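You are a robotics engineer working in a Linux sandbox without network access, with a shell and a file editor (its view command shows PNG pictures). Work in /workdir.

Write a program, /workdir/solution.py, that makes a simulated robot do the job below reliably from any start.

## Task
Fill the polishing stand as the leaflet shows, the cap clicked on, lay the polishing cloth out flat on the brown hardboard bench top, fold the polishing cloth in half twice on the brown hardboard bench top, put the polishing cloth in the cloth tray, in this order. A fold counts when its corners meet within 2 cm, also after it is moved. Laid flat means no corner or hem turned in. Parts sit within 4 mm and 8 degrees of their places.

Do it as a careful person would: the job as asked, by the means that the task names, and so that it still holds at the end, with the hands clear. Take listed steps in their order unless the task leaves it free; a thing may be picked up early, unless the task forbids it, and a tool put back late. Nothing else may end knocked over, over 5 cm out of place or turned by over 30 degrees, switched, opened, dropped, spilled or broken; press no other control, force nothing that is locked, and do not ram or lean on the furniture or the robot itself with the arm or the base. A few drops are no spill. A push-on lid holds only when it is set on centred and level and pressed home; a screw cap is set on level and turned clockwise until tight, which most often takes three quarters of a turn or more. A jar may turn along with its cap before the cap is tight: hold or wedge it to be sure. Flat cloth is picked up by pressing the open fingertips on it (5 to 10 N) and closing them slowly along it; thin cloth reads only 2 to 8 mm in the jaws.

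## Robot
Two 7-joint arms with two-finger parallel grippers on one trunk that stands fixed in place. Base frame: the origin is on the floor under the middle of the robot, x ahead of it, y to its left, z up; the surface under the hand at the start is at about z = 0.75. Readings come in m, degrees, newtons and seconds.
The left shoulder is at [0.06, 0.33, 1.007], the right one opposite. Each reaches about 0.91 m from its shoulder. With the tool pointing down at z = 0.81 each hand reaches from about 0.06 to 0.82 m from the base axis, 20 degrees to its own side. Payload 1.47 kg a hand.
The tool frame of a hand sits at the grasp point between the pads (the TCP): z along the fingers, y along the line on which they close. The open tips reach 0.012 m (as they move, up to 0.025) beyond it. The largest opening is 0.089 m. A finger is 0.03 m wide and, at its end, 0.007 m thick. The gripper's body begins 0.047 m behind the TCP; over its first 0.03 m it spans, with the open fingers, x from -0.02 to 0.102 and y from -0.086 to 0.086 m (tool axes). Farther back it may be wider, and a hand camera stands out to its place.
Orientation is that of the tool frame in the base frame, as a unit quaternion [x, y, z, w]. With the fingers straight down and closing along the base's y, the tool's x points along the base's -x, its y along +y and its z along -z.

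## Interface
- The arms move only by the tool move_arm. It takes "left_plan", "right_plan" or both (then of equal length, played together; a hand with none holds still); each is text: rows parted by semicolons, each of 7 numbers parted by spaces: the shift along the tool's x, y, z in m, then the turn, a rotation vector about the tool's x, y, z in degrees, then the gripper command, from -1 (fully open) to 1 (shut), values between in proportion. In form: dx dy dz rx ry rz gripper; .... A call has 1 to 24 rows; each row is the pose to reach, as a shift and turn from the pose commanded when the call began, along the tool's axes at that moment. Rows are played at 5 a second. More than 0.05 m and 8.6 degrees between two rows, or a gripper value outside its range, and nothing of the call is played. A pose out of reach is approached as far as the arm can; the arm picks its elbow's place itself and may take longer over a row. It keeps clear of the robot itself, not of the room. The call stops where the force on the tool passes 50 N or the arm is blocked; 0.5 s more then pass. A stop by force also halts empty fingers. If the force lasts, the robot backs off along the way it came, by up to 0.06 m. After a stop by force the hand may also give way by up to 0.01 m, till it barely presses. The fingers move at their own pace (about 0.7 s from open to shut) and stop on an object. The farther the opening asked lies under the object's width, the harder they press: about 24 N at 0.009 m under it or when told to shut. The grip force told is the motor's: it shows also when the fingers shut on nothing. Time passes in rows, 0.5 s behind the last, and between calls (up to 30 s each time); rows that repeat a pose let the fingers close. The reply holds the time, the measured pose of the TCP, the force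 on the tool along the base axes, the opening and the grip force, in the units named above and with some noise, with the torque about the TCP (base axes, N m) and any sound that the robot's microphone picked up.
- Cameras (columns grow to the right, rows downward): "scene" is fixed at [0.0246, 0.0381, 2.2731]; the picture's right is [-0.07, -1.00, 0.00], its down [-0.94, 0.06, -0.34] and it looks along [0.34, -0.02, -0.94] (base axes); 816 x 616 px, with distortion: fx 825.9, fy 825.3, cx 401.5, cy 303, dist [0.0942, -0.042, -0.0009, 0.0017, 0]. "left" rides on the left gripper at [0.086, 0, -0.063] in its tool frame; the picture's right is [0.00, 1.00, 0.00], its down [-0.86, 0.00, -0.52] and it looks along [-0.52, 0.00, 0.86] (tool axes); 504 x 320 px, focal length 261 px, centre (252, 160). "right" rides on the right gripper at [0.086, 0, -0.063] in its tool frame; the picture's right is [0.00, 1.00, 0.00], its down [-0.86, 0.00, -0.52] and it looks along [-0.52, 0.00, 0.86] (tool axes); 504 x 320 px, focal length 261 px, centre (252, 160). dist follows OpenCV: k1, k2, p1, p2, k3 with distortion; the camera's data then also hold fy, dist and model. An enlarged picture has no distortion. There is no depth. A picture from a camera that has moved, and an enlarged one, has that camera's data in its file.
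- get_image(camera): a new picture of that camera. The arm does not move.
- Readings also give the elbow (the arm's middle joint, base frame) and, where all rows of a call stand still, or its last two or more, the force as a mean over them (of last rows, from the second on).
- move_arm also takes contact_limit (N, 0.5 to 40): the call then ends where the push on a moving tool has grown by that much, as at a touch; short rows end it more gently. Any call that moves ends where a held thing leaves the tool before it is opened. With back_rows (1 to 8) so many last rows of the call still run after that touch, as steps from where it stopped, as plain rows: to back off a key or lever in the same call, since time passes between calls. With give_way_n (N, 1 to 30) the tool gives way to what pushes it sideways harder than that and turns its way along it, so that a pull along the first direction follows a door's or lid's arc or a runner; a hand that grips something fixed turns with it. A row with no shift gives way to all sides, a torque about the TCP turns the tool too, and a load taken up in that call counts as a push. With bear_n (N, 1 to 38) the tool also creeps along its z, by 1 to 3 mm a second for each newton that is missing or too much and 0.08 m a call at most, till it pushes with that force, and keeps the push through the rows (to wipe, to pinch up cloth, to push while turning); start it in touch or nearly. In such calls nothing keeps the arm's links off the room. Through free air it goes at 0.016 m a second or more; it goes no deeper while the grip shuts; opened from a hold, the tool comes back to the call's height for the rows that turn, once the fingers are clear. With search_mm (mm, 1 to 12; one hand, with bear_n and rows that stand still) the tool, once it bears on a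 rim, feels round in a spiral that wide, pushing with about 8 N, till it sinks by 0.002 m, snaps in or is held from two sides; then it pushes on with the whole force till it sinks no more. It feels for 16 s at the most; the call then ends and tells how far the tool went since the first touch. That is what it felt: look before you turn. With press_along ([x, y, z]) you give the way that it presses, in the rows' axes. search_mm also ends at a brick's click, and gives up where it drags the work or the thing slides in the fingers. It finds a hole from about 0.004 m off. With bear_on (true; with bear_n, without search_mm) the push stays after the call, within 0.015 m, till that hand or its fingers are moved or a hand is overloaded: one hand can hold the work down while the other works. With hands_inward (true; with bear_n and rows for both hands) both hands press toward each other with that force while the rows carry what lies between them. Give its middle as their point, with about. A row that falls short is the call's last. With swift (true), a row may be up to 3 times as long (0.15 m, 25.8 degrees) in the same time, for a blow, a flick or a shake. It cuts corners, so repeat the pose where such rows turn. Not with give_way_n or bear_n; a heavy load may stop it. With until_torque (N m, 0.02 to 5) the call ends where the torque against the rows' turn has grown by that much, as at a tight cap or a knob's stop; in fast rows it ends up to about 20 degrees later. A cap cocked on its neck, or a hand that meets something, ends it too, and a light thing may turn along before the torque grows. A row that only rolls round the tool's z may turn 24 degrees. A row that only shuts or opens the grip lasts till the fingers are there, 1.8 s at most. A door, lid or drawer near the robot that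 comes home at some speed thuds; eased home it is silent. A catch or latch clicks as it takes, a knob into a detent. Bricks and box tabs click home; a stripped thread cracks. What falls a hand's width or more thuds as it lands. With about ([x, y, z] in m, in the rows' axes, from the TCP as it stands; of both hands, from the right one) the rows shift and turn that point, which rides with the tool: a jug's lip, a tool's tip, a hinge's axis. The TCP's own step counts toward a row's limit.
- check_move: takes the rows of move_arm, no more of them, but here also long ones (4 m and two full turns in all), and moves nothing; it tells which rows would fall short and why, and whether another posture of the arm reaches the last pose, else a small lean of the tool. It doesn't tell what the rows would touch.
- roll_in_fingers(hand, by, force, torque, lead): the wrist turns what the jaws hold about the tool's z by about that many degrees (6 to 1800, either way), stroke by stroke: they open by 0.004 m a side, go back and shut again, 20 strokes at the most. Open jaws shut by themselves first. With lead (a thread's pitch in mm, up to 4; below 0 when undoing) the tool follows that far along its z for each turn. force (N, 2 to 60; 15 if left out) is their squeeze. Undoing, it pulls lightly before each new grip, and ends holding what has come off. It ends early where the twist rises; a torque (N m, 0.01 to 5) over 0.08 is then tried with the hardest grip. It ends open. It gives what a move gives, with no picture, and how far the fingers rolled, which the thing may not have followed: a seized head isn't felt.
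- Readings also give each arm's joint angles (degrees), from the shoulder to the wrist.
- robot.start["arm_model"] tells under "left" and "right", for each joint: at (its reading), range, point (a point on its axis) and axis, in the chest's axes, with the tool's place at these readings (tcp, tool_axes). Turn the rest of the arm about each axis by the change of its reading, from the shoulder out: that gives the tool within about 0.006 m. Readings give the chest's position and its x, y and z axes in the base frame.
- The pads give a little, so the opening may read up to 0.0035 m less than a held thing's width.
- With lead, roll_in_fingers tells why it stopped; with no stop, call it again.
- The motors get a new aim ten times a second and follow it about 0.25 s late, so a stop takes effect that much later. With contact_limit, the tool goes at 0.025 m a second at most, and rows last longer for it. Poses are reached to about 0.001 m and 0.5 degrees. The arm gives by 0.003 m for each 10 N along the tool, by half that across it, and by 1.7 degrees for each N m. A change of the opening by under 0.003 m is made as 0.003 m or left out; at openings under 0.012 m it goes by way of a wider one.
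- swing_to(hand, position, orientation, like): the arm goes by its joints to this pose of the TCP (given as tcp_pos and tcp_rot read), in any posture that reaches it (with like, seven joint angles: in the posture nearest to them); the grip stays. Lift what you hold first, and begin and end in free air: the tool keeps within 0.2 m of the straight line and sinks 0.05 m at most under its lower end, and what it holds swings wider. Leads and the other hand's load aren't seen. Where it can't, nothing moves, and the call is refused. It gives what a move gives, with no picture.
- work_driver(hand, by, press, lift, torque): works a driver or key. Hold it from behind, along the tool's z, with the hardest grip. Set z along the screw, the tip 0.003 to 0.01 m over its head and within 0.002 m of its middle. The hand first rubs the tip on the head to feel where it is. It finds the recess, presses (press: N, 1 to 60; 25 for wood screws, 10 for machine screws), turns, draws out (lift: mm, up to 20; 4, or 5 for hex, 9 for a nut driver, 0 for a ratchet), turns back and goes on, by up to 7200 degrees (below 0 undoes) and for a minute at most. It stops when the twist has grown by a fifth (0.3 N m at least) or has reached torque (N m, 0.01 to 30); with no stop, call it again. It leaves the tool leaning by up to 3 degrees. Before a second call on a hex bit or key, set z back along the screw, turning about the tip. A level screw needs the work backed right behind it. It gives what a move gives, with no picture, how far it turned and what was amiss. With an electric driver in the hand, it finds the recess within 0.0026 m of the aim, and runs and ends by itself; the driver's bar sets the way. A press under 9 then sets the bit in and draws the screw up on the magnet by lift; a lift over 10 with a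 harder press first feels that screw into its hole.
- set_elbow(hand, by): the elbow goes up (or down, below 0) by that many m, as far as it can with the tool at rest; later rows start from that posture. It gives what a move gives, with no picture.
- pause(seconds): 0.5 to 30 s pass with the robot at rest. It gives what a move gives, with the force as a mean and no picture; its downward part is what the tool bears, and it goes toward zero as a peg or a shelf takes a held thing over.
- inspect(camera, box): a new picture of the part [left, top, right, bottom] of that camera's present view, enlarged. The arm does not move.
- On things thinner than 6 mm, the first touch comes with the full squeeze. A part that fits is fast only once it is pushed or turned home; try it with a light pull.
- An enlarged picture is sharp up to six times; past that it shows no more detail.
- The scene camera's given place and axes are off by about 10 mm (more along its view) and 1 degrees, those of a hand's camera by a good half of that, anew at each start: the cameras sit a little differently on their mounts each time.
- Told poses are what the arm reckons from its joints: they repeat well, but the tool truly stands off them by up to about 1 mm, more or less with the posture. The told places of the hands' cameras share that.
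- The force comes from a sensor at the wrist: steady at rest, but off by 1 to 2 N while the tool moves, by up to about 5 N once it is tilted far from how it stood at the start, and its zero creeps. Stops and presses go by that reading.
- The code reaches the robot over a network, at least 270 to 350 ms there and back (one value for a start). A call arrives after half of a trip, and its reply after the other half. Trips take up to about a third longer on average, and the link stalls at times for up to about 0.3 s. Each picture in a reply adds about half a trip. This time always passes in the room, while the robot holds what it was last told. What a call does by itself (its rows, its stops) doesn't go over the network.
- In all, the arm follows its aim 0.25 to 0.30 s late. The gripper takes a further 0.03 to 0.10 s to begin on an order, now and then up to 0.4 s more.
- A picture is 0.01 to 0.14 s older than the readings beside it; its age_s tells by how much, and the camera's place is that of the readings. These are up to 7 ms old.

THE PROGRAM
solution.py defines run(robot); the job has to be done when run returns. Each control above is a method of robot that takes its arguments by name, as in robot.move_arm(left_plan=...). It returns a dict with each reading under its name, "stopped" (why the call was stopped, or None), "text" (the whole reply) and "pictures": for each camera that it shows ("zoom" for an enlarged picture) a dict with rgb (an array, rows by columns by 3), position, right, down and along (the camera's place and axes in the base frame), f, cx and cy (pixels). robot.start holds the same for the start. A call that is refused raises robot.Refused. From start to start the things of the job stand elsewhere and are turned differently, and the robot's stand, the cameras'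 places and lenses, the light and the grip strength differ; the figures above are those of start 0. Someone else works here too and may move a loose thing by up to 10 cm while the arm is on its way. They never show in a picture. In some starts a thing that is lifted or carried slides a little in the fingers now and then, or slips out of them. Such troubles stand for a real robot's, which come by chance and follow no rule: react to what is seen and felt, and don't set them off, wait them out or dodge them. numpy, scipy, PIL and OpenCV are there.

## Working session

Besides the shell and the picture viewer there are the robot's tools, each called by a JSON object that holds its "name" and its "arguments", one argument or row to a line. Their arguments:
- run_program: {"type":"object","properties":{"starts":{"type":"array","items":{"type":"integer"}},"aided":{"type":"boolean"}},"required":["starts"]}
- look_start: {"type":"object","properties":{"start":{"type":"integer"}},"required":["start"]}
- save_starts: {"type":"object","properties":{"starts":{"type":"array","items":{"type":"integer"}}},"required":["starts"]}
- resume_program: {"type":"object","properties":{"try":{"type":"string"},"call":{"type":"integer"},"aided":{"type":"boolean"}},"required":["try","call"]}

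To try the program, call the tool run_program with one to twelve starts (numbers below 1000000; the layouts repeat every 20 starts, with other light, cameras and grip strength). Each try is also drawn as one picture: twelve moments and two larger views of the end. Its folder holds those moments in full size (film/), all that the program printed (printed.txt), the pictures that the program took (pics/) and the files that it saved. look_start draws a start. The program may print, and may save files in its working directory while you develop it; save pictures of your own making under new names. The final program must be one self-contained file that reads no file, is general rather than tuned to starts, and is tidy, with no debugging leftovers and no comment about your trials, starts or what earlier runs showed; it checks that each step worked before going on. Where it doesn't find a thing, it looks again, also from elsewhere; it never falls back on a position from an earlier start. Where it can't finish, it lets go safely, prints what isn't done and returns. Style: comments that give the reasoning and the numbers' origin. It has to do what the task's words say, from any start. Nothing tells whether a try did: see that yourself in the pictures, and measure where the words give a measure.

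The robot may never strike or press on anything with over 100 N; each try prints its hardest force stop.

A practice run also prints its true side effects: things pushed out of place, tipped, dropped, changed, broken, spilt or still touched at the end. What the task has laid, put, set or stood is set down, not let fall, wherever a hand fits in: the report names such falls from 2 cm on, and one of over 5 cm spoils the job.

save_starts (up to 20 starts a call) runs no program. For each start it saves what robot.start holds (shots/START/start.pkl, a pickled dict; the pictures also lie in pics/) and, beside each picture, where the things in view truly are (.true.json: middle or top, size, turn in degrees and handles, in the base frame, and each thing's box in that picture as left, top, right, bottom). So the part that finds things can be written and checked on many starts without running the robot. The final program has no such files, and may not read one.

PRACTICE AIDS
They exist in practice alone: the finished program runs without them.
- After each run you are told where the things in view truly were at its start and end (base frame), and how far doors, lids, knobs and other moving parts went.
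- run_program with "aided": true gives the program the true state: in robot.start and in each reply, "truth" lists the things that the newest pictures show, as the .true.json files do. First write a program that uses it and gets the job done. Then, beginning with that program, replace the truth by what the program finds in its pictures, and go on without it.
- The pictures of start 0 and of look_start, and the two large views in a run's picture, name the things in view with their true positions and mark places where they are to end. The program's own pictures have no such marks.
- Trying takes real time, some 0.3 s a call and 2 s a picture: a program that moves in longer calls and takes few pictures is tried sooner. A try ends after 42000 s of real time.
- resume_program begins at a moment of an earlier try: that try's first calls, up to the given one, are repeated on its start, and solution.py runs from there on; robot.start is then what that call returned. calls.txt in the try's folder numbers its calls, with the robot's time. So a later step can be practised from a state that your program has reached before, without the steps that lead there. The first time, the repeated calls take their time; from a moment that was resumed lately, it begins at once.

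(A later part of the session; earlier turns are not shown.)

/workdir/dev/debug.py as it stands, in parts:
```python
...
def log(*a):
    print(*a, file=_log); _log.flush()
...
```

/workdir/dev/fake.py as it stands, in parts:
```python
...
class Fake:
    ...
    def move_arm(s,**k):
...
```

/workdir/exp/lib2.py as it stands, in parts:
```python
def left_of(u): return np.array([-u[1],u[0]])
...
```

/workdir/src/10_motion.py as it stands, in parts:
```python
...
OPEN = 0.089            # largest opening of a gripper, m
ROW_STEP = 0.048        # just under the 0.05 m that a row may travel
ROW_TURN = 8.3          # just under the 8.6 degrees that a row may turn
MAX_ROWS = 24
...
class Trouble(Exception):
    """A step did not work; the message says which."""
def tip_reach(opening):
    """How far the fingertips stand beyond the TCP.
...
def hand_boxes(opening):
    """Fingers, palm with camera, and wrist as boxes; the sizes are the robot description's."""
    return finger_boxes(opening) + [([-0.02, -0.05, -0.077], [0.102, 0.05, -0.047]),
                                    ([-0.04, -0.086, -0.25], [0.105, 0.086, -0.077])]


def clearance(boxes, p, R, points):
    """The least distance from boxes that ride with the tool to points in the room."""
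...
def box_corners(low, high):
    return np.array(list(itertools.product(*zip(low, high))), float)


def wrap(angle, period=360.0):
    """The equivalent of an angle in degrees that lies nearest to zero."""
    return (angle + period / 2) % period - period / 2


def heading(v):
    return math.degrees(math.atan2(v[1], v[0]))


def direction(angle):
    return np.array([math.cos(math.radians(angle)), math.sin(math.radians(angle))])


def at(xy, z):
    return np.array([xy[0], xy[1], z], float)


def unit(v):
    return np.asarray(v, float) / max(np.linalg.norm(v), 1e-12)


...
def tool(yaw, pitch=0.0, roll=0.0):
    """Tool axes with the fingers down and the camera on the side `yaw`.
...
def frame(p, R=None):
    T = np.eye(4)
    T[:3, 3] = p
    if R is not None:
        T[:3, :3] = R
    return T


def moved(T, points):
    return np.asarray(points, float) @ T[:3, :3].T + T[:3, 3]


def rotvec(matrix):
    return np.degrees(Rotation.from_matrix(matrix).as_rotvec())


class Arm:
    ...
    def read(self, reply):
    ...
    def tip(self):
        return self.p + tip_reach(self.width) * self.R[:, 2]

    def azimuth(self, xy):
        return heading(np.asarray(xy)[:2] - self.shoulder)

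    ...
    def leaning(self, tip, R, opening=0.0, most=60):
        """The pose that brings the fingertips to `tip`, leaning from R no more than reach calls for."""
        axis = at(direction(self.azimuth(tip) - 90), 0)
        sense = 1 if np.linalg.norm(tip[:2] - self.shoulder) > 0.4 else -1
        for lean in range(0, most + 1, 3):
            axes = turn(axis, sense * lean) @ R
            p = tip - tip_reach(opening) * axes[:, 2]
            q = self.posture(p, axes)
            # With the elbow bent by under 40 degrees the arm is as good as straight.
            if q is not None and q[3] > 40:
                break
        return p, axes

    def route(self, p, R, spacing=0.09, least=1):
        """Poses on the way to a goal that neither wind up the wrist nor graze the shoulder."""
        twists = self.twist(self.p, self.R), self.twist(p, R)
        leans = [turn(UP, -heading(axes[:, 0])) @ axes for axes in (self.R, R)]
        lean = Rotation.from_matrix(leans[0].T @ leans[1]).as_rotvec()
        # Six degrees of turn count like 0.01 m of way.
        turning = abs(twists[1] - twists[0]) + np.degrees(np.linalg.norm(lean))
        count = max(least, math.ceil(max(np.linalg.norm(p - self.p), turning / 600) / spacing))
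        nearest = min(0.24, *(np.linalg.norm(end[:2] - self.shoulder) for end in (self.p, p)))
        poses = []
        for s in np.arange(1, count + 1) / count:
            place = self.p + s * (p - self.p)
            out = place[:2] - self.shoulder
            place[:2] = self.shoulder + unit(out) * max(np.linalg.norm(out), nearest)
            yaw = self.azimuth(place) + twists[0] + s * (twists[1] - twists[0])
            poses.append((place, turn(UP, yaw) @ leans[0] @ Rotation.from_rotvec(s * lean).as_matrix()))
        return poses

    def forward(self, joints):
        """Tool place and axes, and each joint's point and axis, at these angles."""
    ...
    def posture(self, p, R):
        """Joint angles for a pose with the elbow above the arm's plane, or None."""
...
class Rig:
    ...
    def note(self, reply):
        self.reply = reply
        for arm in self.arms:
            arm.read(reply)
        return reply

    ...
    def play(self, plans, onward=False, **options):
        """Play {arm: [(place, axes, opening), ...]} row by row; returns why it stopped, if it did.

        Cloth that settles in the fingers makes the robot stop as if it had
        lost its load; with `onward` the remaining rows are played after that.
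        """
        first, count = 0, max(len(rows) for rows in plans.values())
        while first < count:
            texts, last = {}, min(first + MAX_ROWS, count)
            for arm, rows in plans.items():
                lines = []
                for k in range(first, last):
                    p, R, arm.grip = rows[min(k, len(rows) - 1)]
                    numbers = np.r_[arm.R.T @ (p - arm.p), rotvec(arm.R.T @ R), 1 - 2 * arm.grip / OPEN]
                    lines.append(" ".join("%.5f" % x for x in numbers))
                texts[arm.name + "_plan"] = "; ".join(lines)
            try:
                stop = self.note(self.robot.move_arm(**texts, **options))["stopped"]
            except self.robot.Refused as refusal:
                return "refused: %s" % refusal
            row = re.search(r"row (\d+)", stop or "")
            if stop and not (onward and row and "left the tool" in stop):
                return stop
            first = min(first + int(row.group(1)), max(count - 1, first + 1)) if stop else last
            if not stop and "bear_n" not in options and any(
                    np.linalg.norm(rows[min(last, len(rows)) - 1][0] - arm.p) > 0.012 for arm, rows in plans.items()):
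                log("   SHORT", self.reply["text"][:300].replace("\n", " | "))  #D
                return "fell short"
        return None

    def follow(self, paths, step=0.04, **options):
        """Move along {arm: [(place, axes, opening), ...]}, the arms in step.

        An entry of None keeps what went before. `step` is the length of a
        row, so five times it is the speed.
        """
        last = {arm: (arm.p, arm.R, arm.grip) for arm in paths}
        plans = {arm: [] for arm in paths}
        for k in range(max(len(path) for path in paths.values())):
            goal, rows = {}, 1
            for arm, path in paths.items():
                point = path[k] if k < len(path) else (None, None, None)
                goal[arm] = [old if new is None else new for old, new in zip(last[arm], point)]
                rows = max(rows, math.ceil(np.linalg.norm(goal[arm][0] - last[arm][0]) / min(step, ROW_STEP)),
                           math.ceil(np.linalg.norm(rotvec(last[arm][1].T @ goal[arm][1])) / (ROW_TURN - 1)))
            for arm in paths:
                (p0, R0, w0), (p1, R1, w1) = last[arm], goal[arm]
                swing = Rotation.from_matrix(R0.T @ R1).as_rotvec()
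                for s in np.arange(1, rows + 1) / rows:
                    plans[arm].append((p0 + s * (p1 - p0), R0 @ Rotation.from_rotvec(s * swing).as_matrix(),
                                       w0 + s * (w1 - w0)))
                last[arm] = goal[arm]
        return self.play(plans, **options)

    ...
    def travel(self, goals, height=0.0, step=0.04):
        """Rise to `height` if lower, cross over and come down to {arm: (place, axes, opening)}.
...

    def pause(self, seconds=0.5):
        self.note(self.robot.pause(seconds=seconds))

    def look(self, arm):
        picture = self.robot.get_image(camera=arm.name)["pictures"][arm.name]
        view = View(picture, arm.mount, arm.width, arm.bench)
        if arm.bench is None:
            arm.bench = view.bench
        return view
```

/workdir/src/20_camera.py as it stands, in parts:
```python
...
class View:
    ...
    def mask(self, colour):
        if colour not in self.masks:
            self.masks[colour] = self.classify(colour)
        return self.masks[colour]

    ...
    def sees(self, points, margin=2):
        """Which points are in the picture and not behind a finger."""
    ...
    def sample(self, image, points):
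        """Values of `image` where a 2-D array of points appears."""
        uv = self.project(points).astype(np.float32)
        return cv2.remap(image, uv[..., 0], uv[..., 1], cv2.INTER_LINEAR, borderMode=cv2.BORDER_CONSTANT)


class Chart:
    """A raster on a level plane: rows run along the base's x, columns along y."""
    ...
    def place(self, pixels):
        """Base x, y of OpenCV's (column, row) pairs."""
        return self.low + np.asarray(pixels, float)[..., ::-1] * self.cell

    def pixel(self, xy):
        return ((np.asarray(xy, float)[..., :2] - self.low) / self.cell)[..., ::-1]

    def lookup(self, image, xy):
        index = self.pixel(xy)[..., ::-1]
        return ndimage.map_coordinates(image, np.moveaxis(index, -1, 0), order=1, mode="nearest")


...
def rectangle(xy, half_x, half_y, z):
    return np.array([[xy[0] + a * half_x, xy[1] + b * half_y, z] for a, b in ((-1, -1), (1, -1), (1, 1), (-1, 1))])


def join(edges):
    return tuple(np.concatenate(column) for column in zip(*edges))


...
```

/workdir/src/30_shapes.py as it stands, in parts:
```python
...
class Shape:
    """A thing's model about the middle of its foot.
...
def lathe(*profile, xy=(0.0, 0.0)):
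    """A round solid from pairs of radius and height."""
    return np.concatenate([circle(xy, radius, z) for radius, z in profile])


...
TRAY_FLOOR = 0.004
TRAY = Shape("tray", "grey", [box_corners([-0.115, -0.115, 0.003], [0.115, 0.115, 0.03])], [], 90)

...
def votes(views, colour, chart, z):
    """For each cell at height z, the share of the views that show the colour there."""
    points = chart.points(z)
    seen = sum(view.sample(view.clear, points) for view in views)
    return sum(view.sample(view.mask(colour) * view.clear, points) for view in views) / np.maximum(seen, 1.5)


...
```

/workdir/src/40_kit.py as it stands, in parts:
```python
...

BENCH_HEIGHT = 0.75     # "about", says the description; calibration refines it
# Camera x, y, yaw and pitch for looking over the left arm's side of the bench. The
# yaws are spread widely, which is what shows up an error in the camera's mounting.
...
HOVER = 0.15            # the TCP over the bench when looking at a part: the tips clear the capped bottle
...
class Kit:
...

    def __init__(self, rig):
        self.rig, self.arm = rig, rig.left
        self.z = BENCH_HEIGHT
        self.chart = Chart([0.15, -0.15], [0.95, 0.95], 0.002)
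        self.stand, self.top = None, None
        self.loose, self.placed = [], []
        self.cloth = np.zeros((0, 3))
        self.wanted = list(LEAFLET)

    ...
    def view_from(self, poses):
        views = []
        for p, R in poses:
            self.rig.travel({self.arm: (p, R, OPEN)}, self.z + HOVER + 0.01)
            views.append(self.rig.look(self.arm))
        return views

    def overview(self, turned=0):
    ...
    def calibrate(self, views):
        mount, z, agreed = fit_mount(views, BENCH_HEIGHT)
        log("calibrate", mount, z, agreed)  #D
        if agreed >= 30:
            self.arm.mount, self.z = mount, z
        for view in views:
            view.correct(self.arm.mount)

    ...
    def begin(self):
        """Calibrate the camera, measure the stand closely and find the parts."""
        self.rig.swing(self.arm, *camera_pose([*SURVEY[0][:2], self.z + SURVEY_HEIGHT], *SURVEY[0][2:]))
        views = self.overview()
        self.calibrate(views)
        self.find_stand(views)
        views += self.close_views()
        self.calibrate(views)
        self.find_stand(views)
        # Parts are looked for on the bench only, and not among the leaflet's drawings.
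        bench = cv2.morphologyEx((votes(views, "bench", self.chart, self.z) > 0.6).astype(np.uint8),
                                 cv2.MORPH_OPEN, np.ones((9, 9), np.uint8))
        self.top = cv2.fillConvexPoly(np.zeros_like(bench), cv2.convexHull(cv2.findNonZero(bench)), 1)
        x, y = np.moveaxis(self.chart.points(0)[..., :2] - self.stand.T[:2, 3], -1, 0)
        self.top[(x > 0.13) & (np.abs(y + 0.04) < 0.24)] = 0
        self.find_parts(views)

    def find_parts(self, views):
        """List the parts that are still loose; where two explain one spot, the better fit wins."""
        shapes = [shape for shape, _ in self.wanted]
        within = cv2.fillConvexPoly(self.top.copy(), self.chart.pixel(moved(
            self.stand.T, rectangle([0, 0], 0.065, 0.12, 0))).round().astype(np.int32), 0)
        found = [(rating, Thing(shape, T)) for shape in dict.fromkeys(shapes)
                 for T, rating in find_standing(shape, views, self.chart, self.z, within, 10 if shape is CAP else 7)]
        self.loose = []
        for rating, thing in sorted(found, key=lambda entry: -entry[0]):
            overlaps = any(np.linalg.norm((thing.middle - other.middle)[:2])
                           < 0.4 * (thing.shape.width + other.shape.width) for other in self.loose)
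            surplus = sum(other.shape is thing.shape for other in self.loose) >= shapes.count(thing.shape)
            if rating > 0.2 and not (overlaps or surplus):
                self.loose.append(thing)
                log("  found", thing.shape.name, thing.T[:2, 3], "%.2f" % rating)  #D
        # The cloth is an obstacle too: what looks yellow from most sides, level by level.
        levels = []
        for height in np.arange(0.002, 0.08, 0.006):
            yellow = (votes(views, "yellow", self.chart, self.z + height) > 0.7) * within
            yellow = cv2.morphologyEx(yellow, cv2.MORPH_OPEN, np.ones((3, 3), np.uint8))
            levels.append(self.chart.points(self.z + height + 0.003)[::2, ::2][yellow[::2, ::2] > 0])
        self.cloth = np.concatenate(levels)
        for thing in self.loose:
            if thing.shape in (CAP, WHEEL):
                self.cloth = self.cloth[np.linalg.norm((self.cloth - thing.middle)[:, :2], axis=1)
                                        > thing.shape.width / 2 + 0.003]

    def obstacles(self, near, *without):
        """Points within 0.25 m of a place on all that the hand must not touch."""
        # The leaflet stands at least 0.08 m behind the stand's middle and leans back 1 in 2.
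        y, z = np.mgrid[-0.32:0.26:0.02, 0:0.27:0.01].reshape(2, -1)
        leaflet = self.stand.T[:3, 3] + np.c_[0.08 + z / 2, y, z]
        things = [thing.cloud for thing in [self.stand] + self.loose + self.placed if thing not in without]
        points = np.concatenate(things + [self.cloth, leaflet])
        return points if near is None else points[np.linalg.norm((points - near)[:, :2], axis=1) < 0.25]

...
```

View /workdir/v/cal.png

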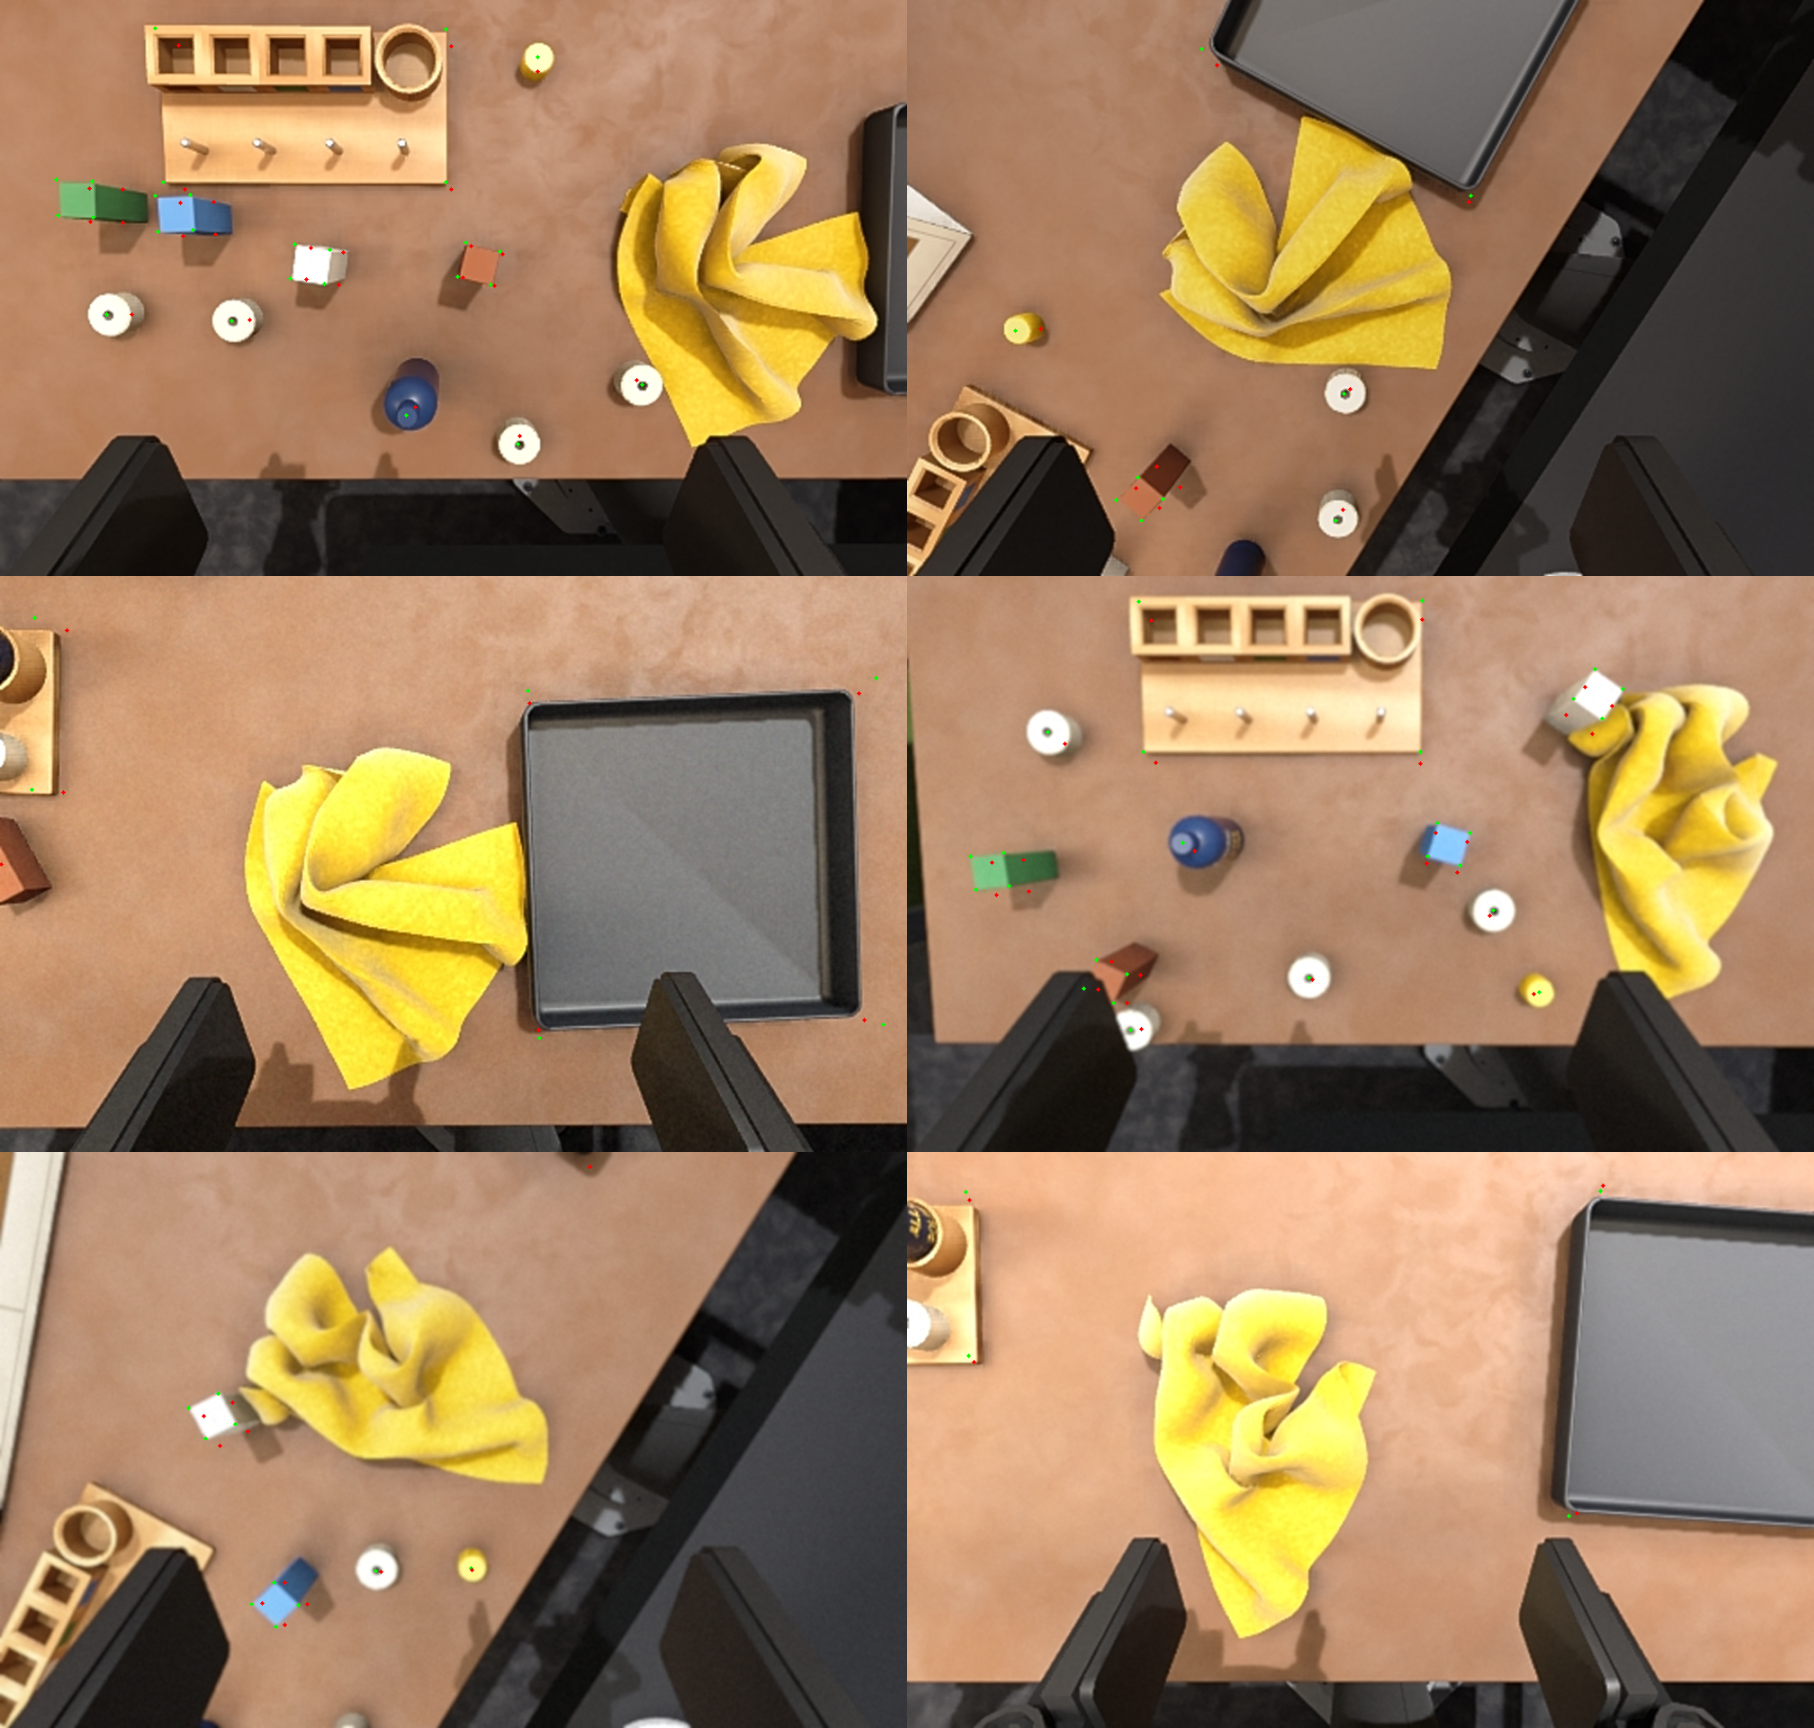

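```bash
cd /workdir; python3 - <<'E'
import re
p='src/10_motion.py'; s=open(p).read()
s=s.replace('''def at(xy, z):''','''def left_of(v):
    return np.array([-v[1], v[0]])


def at(xy, z):''')
s=s.replace('''    def route(self, p, R, spacing=0.09, least=1):''','''    def spheres(self, p, R, opening):
        """Middles and radii of spheres that cover the arm and hand at a pose; None if it is out of reach."""
        q = self.posture(p, R)
        if q is None:
            return None
        _, _, points, axes = self.forward(q)
        shoulder, elbow, wrist = points[1], points[3], points[4]
        forearm = wrist + axes[4] * ((elbow - wrist) @ axes[4])
        hand = moved(frame(p, R), [[0, 0, -0.25], [0, 0, -0.07], [0.05, 0, -0.09], [0.086, 0, -0.07],
                                   [0, opening / 2 + 0.02, -0.045], [0, -opening / 2 - 0.02, -0.045],
                                   [0, opening / 2, 0], [0, -opening / 2, 0]])
        links = ((shoulder, elbow, 0.07), (forearm, wrist, 0.055), (wrist, hand[0], 0.055), (hand[0], hand[1], 0.047),
                 (hand[2], hand[3], 0.033), (hand[4], hand[5], 0.028), (hand[6], hand[7], 0.019))
        return np.concatenate([np.c_[np.linspace(a, b, 8), np.full(8, radius)] for a, b, radius in links])

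    def route(self, p, R, spacing=0.09, least=1):''')
old=s[s.index('        first, count = 0, max(len(rows)'):s.index('    def follow(self')]
new='''        count = max(len(rows) for rows in plans.values())
        plans = {arm: rows + rows[-1:] * (count - len(rows)) for arm, rows in plans.items()}
        first, halts = 0, 0
        while first < count:
            texts, last = {}, min(first + MAX_ROWS, count)
            for arm, rows in plans.items():
                texts[arm.name + "_plan"] = "; ".join(
                    " ".join("%.5f" % x for x in (*arm.R.T @ (p - arm.p), *rotvec(arm.R.T @ R), 1 - 2 * opening / OPEN))
                    for p, R, opening in rows[first:last])
            try:
                stop = self.note(self.robot.move_arm(**texts, **options))["stopped"]
            except self.robot.Refused as refusal:
                return "refused: %s" % refusal
            row = re.search(r"row (\\d+)", stop or "")
            reached = min(first + int(row.group(1)), last) if row else last
            for arm, rows in plans.items():
                arm.grip = rows[reached - 1][2]
            if stop:
                halts += 1
                if not (onward and "left the tool" in stop and halts < 6):
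                    return stop
                # The arms lag behind the rows: take up the last one that is a single step away.
                first = next((k for k in range(reached - 1, first, -1)
                              if all(arm.near(*rows[k][:2]) for arm, rows in plans.items())), first)
            elif "bear_n" not in options and any(np.linalg.norm(rows[last - 1][0] - arm.p) > 0.012
                                                 for arm, rows in plans.items()):
                log("   SHORT", re.sub(r"(left|right)_[^|]*\\|", "", self.reply["text"].replace("\\n", " | "))[:400])  #D
                return "fell short"
            else:
                first = last
        return None

'''
s=s.replace(old,new)
s=s.replace('''    def azimuth(self, xy):''','''    def near(self, p, R):
        return np.linalg.norm(p - self.p) < ROW_STEP and np.linalg.norm(rotvec(self.R.T @ R)) < ROW_TURN

    def azimuth(self, xy):''')
s=s.replace('''            if q is not None and q[3] > 40:''','''            if q is not None and q[3] > STRAIGHT:''').replace('''            # With the elbow bent by under 40 degrees the arm is as good as straight.
''','')
s=s.replace('''UP = np''','''STRAIGHT = 40           # with the elbow bent by fewer degrees the arm is as good as straight
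UP = np''')
s=s.replace('''    def pause(self, seconds=0.5):''','''    def views_from(self, arm, poses, height):
        views = []
        for p, R in poses:
            self.travel({arm: (p, R, OPEN)}, height, ROW_STEP)
            views.append(self.look(arm))
        return views

    def pause(self, seconds=0.5):''')
open(p,'w').write(s)

p='src/30_shapes.py'; s=open(p).read()
s=s.replace('''TRAY = Shape("tray", "grey", [box_corners([-0.115, -0.115, 0.003], [0.115, 0.115, 0.03])], [], 90)''',
'''TRAY_HALF, TRAY_TOP = 0.115, 0.030
TRAY = Shape("tray", "grey", [np.concatenate([lathe((0.008, 0.002), (0.008, TRAY_TOP), xy=xy) for xy in
                                              rectangle([0, 0], TRAY_HALF - 0.008, TRAY_HALF - 0.008, 0)])], [], 90)''')
open(p,'w').write(s)

p='src/40_kit.py'; s=open(p).read()
s=s.replace('''BENCH_HEIGHT = 0.75     # "about", says the description; calibration refines it
''','')
s=s.replace('''    def __init__(self, rig):
        self.rig, self.arm = rig, rig.left
        self.z = BENCH_HEIGHT
        self.chart = Chart([0.15, -0.15], [0.95, 0.95], 0.002)
        self.stand, self.top = None, None
''','''    def __init__(self, rig, bench):
        self.rig, self.arm, self.bench = rig, rig.left, bench
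        self.z, self.chart = bench.z, bench.chart
        self.stand = None
''')
s=s.replace('''        views = []
        for p, R in poses:
            self.rig.travel({self.arm: (p, R, OPEN)}, self.z + HOVER + 0.01)
            views.append(self.rig.look(self.arm))
        return views
''','''        return self.rig.views_from(self.arm, poses, self.z + HOVER + 0.01)
''')
s=s.replace('''            self.arm.mount, self.z = mount, z
''','''            self.arm.mount, self.z, self.bench.z = mount, z, z
''')
old=s[s.index('        # Parts are looked for on the bench only'):s.index('        self.find_parts(views)\n')]
s=s.replace(old,'''        self.bench.add(views)
        self.bench.find_leaflet(views, self.stand)
''')
s=s.replace('self.top.copy()','self.bench.clear.copy()')
old=s[s.index('        # The leaflet stands at least'):s.index('        things = [thing.cloud')]
s=s.replace(old,'').replace('[self.cloth, leaflet]','[self.cloth, self.bench.leaflet]')
open(p,'w').write(s)
E
cat > src/35_bench.py <<'E'
# ----------------------------------------------------------------------------
# The bench
# ----------------------------------------------------------------------------

BENCH_HEIGHT = 0.75     # "about", says the description; calibration refines it
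LEAFLET_HEIGHT = 0.27


def largest_patch(mask):
    count, labels, stats, _ = cv2.connectedComponentsWithStats(mask)
    return (labels == 1 + stats[1:, cv2.CC_STAT_AREA].argmax()).astype(np.uint8) if count > 1 else mask


def opened(mask, cells):
    return cv2.morphologyEx(mask.astype(np.uint8), cv2.MORPH_OPEN, np.ones((cells, cells), np.uint8))


class Bench:
    """The bench top's height and outline, and the leaflet that stands on it."""

    def __init__(self):
        self.z = BENCH_HEIGHT
        self.chart = Chart([0.12, -0.7], [1.0, 0.95], 0.002)
        self.seen = np.zeros(self.chart.shape, np.uint8)
        self.top, self.inland = self.seen, None
        self.behind = np.zeros_like(self.seen)
        self.leaflet = np.zeros((0, 3))

    def add(self, views):
        """Widen the known top by what these views show of it; the top is convex."""
        self.seen = self.seen | largest_patch(opened(votes(views, "bench", self.chart, self.z) > 0.6, 9))
        if not self.seen.any():
            raise Trouble("the bench was not found")
        self.top = cv2.fillConvexPoly(np.zeros_like(self.seen), cv2.convexHull(cv2.findNonZero(self.seen)), 1)
        self.inland = cv2.distanceTransform(np.pad(self.top, 1), cv2.DIST_L2, 5)[1:-1, 1:-1] * self.chart.cell

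    def margin(self, xy):
        """How far the outermost of these places is from the bench's edge."""
        return self.chart.lookup(self.inland, np.reshape(xy, (-1, 2))).min()

    @property
    def clear(self):
        """The part of the top on which things may lie: all but the leaflet's place."""
        return self.top * (1 - self.behind)

    def find_leaflet(self, views, stand):
        """All views agree on the leaflet's white only along its foot, whence it leans back 1 in 2."""
        beyond = self.chart.points(0)[..., 0] > stand.T[0, 3] + 0.06
        white = largest_patch(opened((votes(views, "white", self.chart, self.z) > 0.6) * self.top * beyond, 5))
        # Failing that, all behind the stand is kept out of.
        foot = stand.T[:2, 3] + np.array([[0.08, -0.3], [0.08, 0.26]])
        if white.any():
            hull = self.chart.place(cv2.approxPolyDP(cv2.convexHull(cv2.findNonZero(white)), 3, True)[:, 0])
            edges = [np.array(sorted(edge, key=lambda xy: xy[1])) for edge in zip(hull, np.roll(hull, 1, axis=0))]
            edges = [edge for edge in edges if 0.35 < edge[1, 1] - edge[0, 1] < 0.46]
            foot = min(edges, key=lambda edge: edge[:, 0].sum(), default=foot)
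        along = unit(foot[1] - foot[0])
        ends, back = foot + np.outer([-0.015, 0.015], along), -left_of(along)
        log("leaflet", foot.ravel())  #D
        self.leaflet = np.array([at(xy + back * height / 2, self.z + height) for xy in np.linspace(*ends, 45)
                                 for height in np.arange(0, LEAFLET_HEIGHT, 0.01)])
        area = self.chart.pixel(np.r_[ends - 0.004 * back, ends[::-1] + back]).round().astype(np.int32)
        self.behind = cv2.fillConvexPoly(np.zeros_like(self.seen), area, 1)
E
cat > src/50_outline.py <<'E'
# ----------------------------------------------------------------------------
# The cloth as the cameras see it
# ----------------------------------------------------------------------------

SIDE = 0.312            # of the square cloth's outline when it lies flat, m
THICKNESS = 0.002


class Corner:
    """A pointed place of the outline.

    `before` and `after` are the directions of the two edges away from it, going
    anticlockwise; `flaw` tells how unlike a true corner of the cloth it is, and
    `way` how far round the outline it lies.
    """

    def __init__(self, xy, before, after, flaw, way):
        self.xy, self.before, self.after, self.flaw, self.way = xy, before, after, flaw, way
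        self.inward = unit(before + after)


class Outline:
    """The cloth's footprint: what all views agree to be yellow at the bench's level."""

    def __init__(self, views, chart, z):
        self.chart, self.views = chart, views
        points = chart.points(z + THICKNESS)
        seen = sum(view.sample(view.clear, points) for view in views)
        other = sum(view.sample((1 - view.mask("yellow")) * view.clear, points) for view in views)
        yellow = ((seen > 0.9) & (other < 0.5 * np.maximum(1, seen - 1))).astype(np.uint8)
        yellow = cv2.morphologyEx(yellow, cv2.MORPH_CLOSE, np.ones((3, 3), np.uint8))
        contours, _ = cv2.findContours(yellow, cv2.RETR_EXTERNAL, cv2.CHAIN_APPROX_NONE)
        contour = max(contours, key=cv2.contourArea, default=np.zeros((1, 1, 2), np.int32))
        self.area = cv2.contourArea(contour) * chart.cell ** 2
        self.mask = cv2.drawContours(np.zeros_like(yellow), [contour], -1, 1, -1)
        self.points = chart.place(contour[:, 0])
        if cv2.contourArea(self.points.astype(np.float32), True) < 0:
            self.points = self.points[::-1]
        self.length = cv2.arcLength(contour, True) * chart.cell
        self.middle = chart.low + np.array(ndimage.center_of_mass(self.mask)) * chart.cell
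        self.whole = bool(np.all(seen[cv2.dilate(self.mask, np.ones((5, 5), np.uint8)) > 0] > 0.9))

    @cached_property
    def corners(self):
        """The places where two straight edges meet at about a right angle, anticlockwise."""
        way = np.r_[0, np.cumsum(np.linalg.norm(np.diff(self.points, axis=0), axis=1))]
        points = np.array([np.interp(np.arange(0, way[-1], 0.002), way, axis) for axis in self.points.T]).T
        found = []
        for k in range(len(points)):
            sides = [points[(k + sense * np.arange(3, 19)) % len(points)] for sense in (-1, 1)]
            lines = [np.linalg.svd(side - side.mean(axis=0))[2][0] for side in sides]
            before, after = [line * np.sign(line @ (side[-1] - side[0])) for line, side in zip(lines, sides)]
            angle, xy, flaw = wrap(heading(before) - heading(after)), points[k], 99.0
            if 20 < angle < 140:
                s = np.linalg.solve(np.c_[before, -after], sides[1].mean(axis=0) - sides[0].mean(axis=0))[0]
                point = sides[0].mean(axis=0) + s * before
                bent = sum(np.std((side - point) @ left_of(line)) for side, line in zip(sides, lines))
                blunt = np.linalg.norm(point - xy)
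                xy, flaw = point if blunt < 0.005 else xy, abs(angle - 88) / 25 + bent / 0.002 + blunt / 0.004
            found.append(Corner(xy, before, after, flaw, 0.002 * k))
        least = ndimage.minimum_filter1d([corner.flaw for corner in found], 21, mode="wrap")
        return [corner for corner, best in zip(found, least) if corner.flaw == best < 99]

    @cached_property
    def quad(self):
        """The four corners that span the largest area, anticlockwise."""
        hull = cv2.approxPolyDP(cv2.convexHull((1000 * self.points).astype(np.float32)), 1.5, True)[:, 0] / 1000
        fours = hull[list(itertools.combinations(range(len(hull)), 4))] if len(hull) > 3 else self.box[None]
        a, b = fours[:, 2] - fours[:, 0], fours[:, 3] - fours[:, 1]
        areas = a[:, 0] * b[:, 1] - a[:, 1] * b[:, 0]
        best = np.abs(areas).argmax()
        quad = fours[best][::1 if areas[best] > 0 else -1].astype(float)
        # The picture blunts a corner; where its edges meet is truer.
        return np.array([next((corner.xy for corner in self.corners if np.linalg.norm(corner.xy - xy) < 0.006), xy)
                         for xy in quad])

    @property
    def sides(self):
        return np.linalg.norm(self.quad - np.roll(self.quad, -1, axis=0), axis=1)

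    @property
    def diagonals(self):
        return np.linalg.norm(self.quad[:2] - self.quad[2:], axis=1)

    @property
    def waviness(self):
        """How far the outline strays from the straight lines between its four corners."""
        quad = (1000 * self.quad).astype(np.float32)
        return max(abs(cv2.pointPolygonTest(quad, (float(x), float(y)), True)) for x, y in 1000 * self.points[::3]) / 1000

    @cached_property
    def box(self):
        """The corners of the least rectangle round the outline."""
        return cv2.boxPoints(cv2.minAreaRect((1000 * self.points).astype(np.float32))).astype(float) / 1000

    def axes(self, near):
        """Middle of that rectangle, its axis nearest to a direction, and its size along and across that."""
        u, v = sorted((self.box[1] - self.box[0], self.box[2] - self.box[1]), key=lambda e: -abs(unit(e) @ near))
        return self.box.mean(axis=0), unit(u) * np.sign(u @ near), np.linalg.norm(u), np.linalg.norm(v)

    def extent(self, origin, toward):
        """How far the cloth reaches from a point on it, measured over a finger's width."""
        offsets = self.points - origin
        return (offsets[np.abs(offsets @ left_of(toward)) < 0.015] @ toward).max(initial=0.0)

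    def differs(self, view, xy, z):
        """The shares of the cloth and of the bare bench round a place that a new view shows otherwise."""
        offsets = np.stack(np.mgrid[-0.06:0.061:0.003, -0.06:0.061:0.003], -1)
        points = np.dstack([xy + offsets, np.full(offsets.shape[:2], z + THICKNESS)])
        was, now = self.chart.lookup(self.mask, points[..., :2]) > 0.5, view.sample(view.mask("yellow"), points) > 0.5
        seen = view.sees(points)
        return (seen & was & ~now).sum() / max(seen.sum(), 1), (seen & ~was & now).sum() / max(seen.sum(), 1)
E
cat > src/60_hands.py <<'E'
# ----------------------------------------------------------------------------
# Two hands on the cloth
# ----------------------------------------------------------------------------

PRESS = 7.0             # N on the open fingertips for a pinch: the middle of what the task advises
ONE_LAYER = 0.0012      # a pinch of one layer reads 2 to 3 mm, an empty one 0
CROSSING = 0.14         # fingertips over the bench on the way: above the capped bottle
POISED = 0.075          # and before they go down: above a heap of cloth


class Stance:
    """Both hands' places as figures that can be blended without the hands crossing.

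    middle: between the fingertips; height: theirs over the bench; angle: the turn of the
    line from right to left, 0 when they are side by side; half: half their distance;
    yaws and pitches: of the left and the right tool, the yaws not wrapped.
    """

    def __init__(self, middle, height, angle, half, yaws, pitches=(0.0, 0.0)):
        self.middle, self.height, self.angle, self.half = np.array(middle, float), height, angle, half
        self.yaws, self.pitches = np.array(yaws, float), np.array(pitches, float)

    @classmethod
    def on(cls, left, right, yaws, pitches=(0.0, 0.0)):
        return cls((left + right) / 2, 0.0, wrap(heading(left - right) - 90), np.linalg.norm(left - right) / 2,
                   yaws, pitches)

    def but(self, **changes):
        return Stance(**{**vars(self), **changes})

    def toward(self, other, share):
        return Stance(**{name: value + share * (vars(other)[name] - value) for name, value in vars(self).items()})

    @property
    def spots(self):
        return [self.middle + side * self.half * direction(self.angle + 90) for side in (1, -1)]


def blended(stances, count=4):
    return [a.toward(b, (k + 1) / count) for a, b in zip(stances, stances[1:]) for k in range(count)]


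class Hands:
    """The moves that all work on the cloth is made of."""

    def __init__(self, rig, bench):
        self.rig, self.bench, self.z = rig, bench, bench.z
        self.arms = rig.arms
        self.obstacles = np.zeros((0, 3))

    def poses(self, stance, opening=0.0):
        return {arm: arm.leaning(at(xy, self.z + stance.height), tool(yaw, pitch), opening)
                for arm, xy, yaw, pitch in zip(self.arms, stance.spots, stance.yaws, stance.pitches)}

    def room(self, p, R, opening):
        return clearance(hand_boxes(opening), p, R, self.obstacles)

    def pitch_for(self, arm, xy, yaw, opening, start=0.0):
        """The least pitch with which a hand can press both fingertips on a spot, or None.

        Only pitch keeps the two tips level, so no other lean will do for a pinch.
        """
        across = direction(yaw + 90) * (opening / 2 + 0.007)
        if abs(yaw - arm.azimuth(xy)) > 150 or self.bench.margin([xy + across, xy - across]) < 0.008:
            return None
        for pitch in start + np.array([0, 6, -6, 12, -12, 18, -18]):
            R = tool(yaw, pitch)
            p = at(xy, self.z) - tip_reach(opening) * R[:, 2]
            if min(self.room(p, R, opening), self.room(p + 0.03 * UP, R, opening)) > 0.006:
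                q = arm.posture(p, R)
                if q is not None and q[3] > STRAIGHT:
                    return pitch
        return None

    def allows(self, stances, opening=0.0):
        """Whether the hands can take these stances, clear of each other and of all that stands about."""
        if any(abs(yaw - arm.azimuth(xy)) > 152 for stance in stances
               for arm, xy, yaw in zip(self.arms, stance.spots, stance.yaws)):
            return False
        for stance in stances:
            poses = self.poses(stance, opening)
            left, right = [arm.spheres(p, R, opening) for arm, (p, R) in poses.items()]
            if left is None or right is None or any(self.room(p, R, opening) < 0.004 for p, R in poses.values()):
                return False
            if (spatial.distance.cdist(left[:, :3], right[:, :3]) - left[:, 3:] - right[:, 3]).min() < 0.012:
                return False
        return True

    def approach(self, grip):
        """The way from side by side to just over a grip; the hands turn before they close in."""
        wide = grip.but(height=CROSSING, half=max(grip.half, 0.13))
        return blended([Stance(grip.middle, 0.25, 0.0, 0.15, (0, 0)), wide], 3) + [
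            grip.but(height=CROSSING - 0.02), grip.but(height=POISED)]

    def glide(self, stances, step=0.03, opening=None):
        ways = [self.poses(stance, opening or 0.0) for stance in stances]
        return self.rig.follow({arm: [(*poses[arm], opening) for poses in ways] for arm in self.arms}, step, onward=True)

    def shift(self, moves, step=0.015, **options):
        """Move {arm: [(shift, opening), ...]} from where the hands are, without turning."""
        return self.rig.follow({arm: [(arm.p + shift, None, opening) for shift, opening in way]
                                for arm, way in moves.items()}, step, onward=True, **options)

    def land(self, spots, force):
        """Bring the fingertips down on {arm: xy} and let them bear; False if they meet something hard first."""
        moves = {}
        for arm, xy in spots.items():
            # A pitched fingertip touches with its edge.
            moves[arm] = [(at(xy, self.z + 0.012 + 0.015 * abs(arm.R[2, 0])) - arm.tip, None)]
        stop = self.shift(moves, 0.01)
        if stop or any(np.linalg.norm(arm.force) > 12 for arm in spots):
            return False
        self.rig.play({arm: [(arm.p, arm.R, arm.grip)] * 6 for arm in spots}, onward=True, bear_n=force)
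        return True

    def pinch(self, spots, force=PRESS):
        """Press the open fingertips on {arm: xy} and close them slowly; returns the hands that hold cloth."""
        if not self.land(spots, force):
            return []
        log("   landed", *["%s h %.1f F %.0f" % (a.name[0], 1000 * (a.tip[2] - self.z), a.force[2]) for a in spots])  #D
        self.rig.play({arm: [(arm.p, arm.R, opening) for opening in np.linspace(arm.grip, 0, 7)[1:]] for arm in spots},
                      onward=True, bear_n=force)
        log("   pinch", *["%s w %.1f" % (a.name[0], a.width * 1000) for a in spots])  #D
        return [arm for arm in spots if arm.width > ONE_LAYER]

    def withdraw(self, arms, opening=None):
        """Open, if asked to, and draw the fingers out upward."""
        if opening is not None:
            self.shift({arm: [(0.003 * UP, (arm.grip + opening) / 2)] + [(0.004 * UP, opening)] * 2 for arm in arms})
        self.shift({arm: [(-0.03 * arm.R[:, 2], None), (0.05 * UP - 0.03 * arm.R[:, 2], None)] for arm in arms}, 0.02)

    def stretch(self, most):
        """Draw the hands apart until the cloth between them is taut; returns half their distance."""
        left, right = self.arms
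        apart = unit(at(left.p - right.p, 0))
        for _ in range(4):
            gap, pull = np.linalg.norm(left.tip - right.tip), (right.force - left.force) @ apart / 2
            # The wrists' force readings are good to about a newton.
            if gap > most - 0.002 or pull > 1.25:
                break
            self.shift({left: [(apart * (most - gap) / 2, None)], right: [(apart * (gap - most) / 2, None)]},
                       0.005, contact_limit=1.5)
        gap, pull = np.linalg.norm(left.tip - right.tip), (right.force - left.force) @ apart / 2
        log("   taut at %.0f pull %.1f w %.1f %.1f" % (1000 * gap, pull, 1000 * left.width, 1000 * right.width))  #D
        # Each newton of pull has stretched cloth and arms by about a millimetre.
        return (gap - 0.001 * max(pull, 0)) / 2
E
```

```text
(no output)
```

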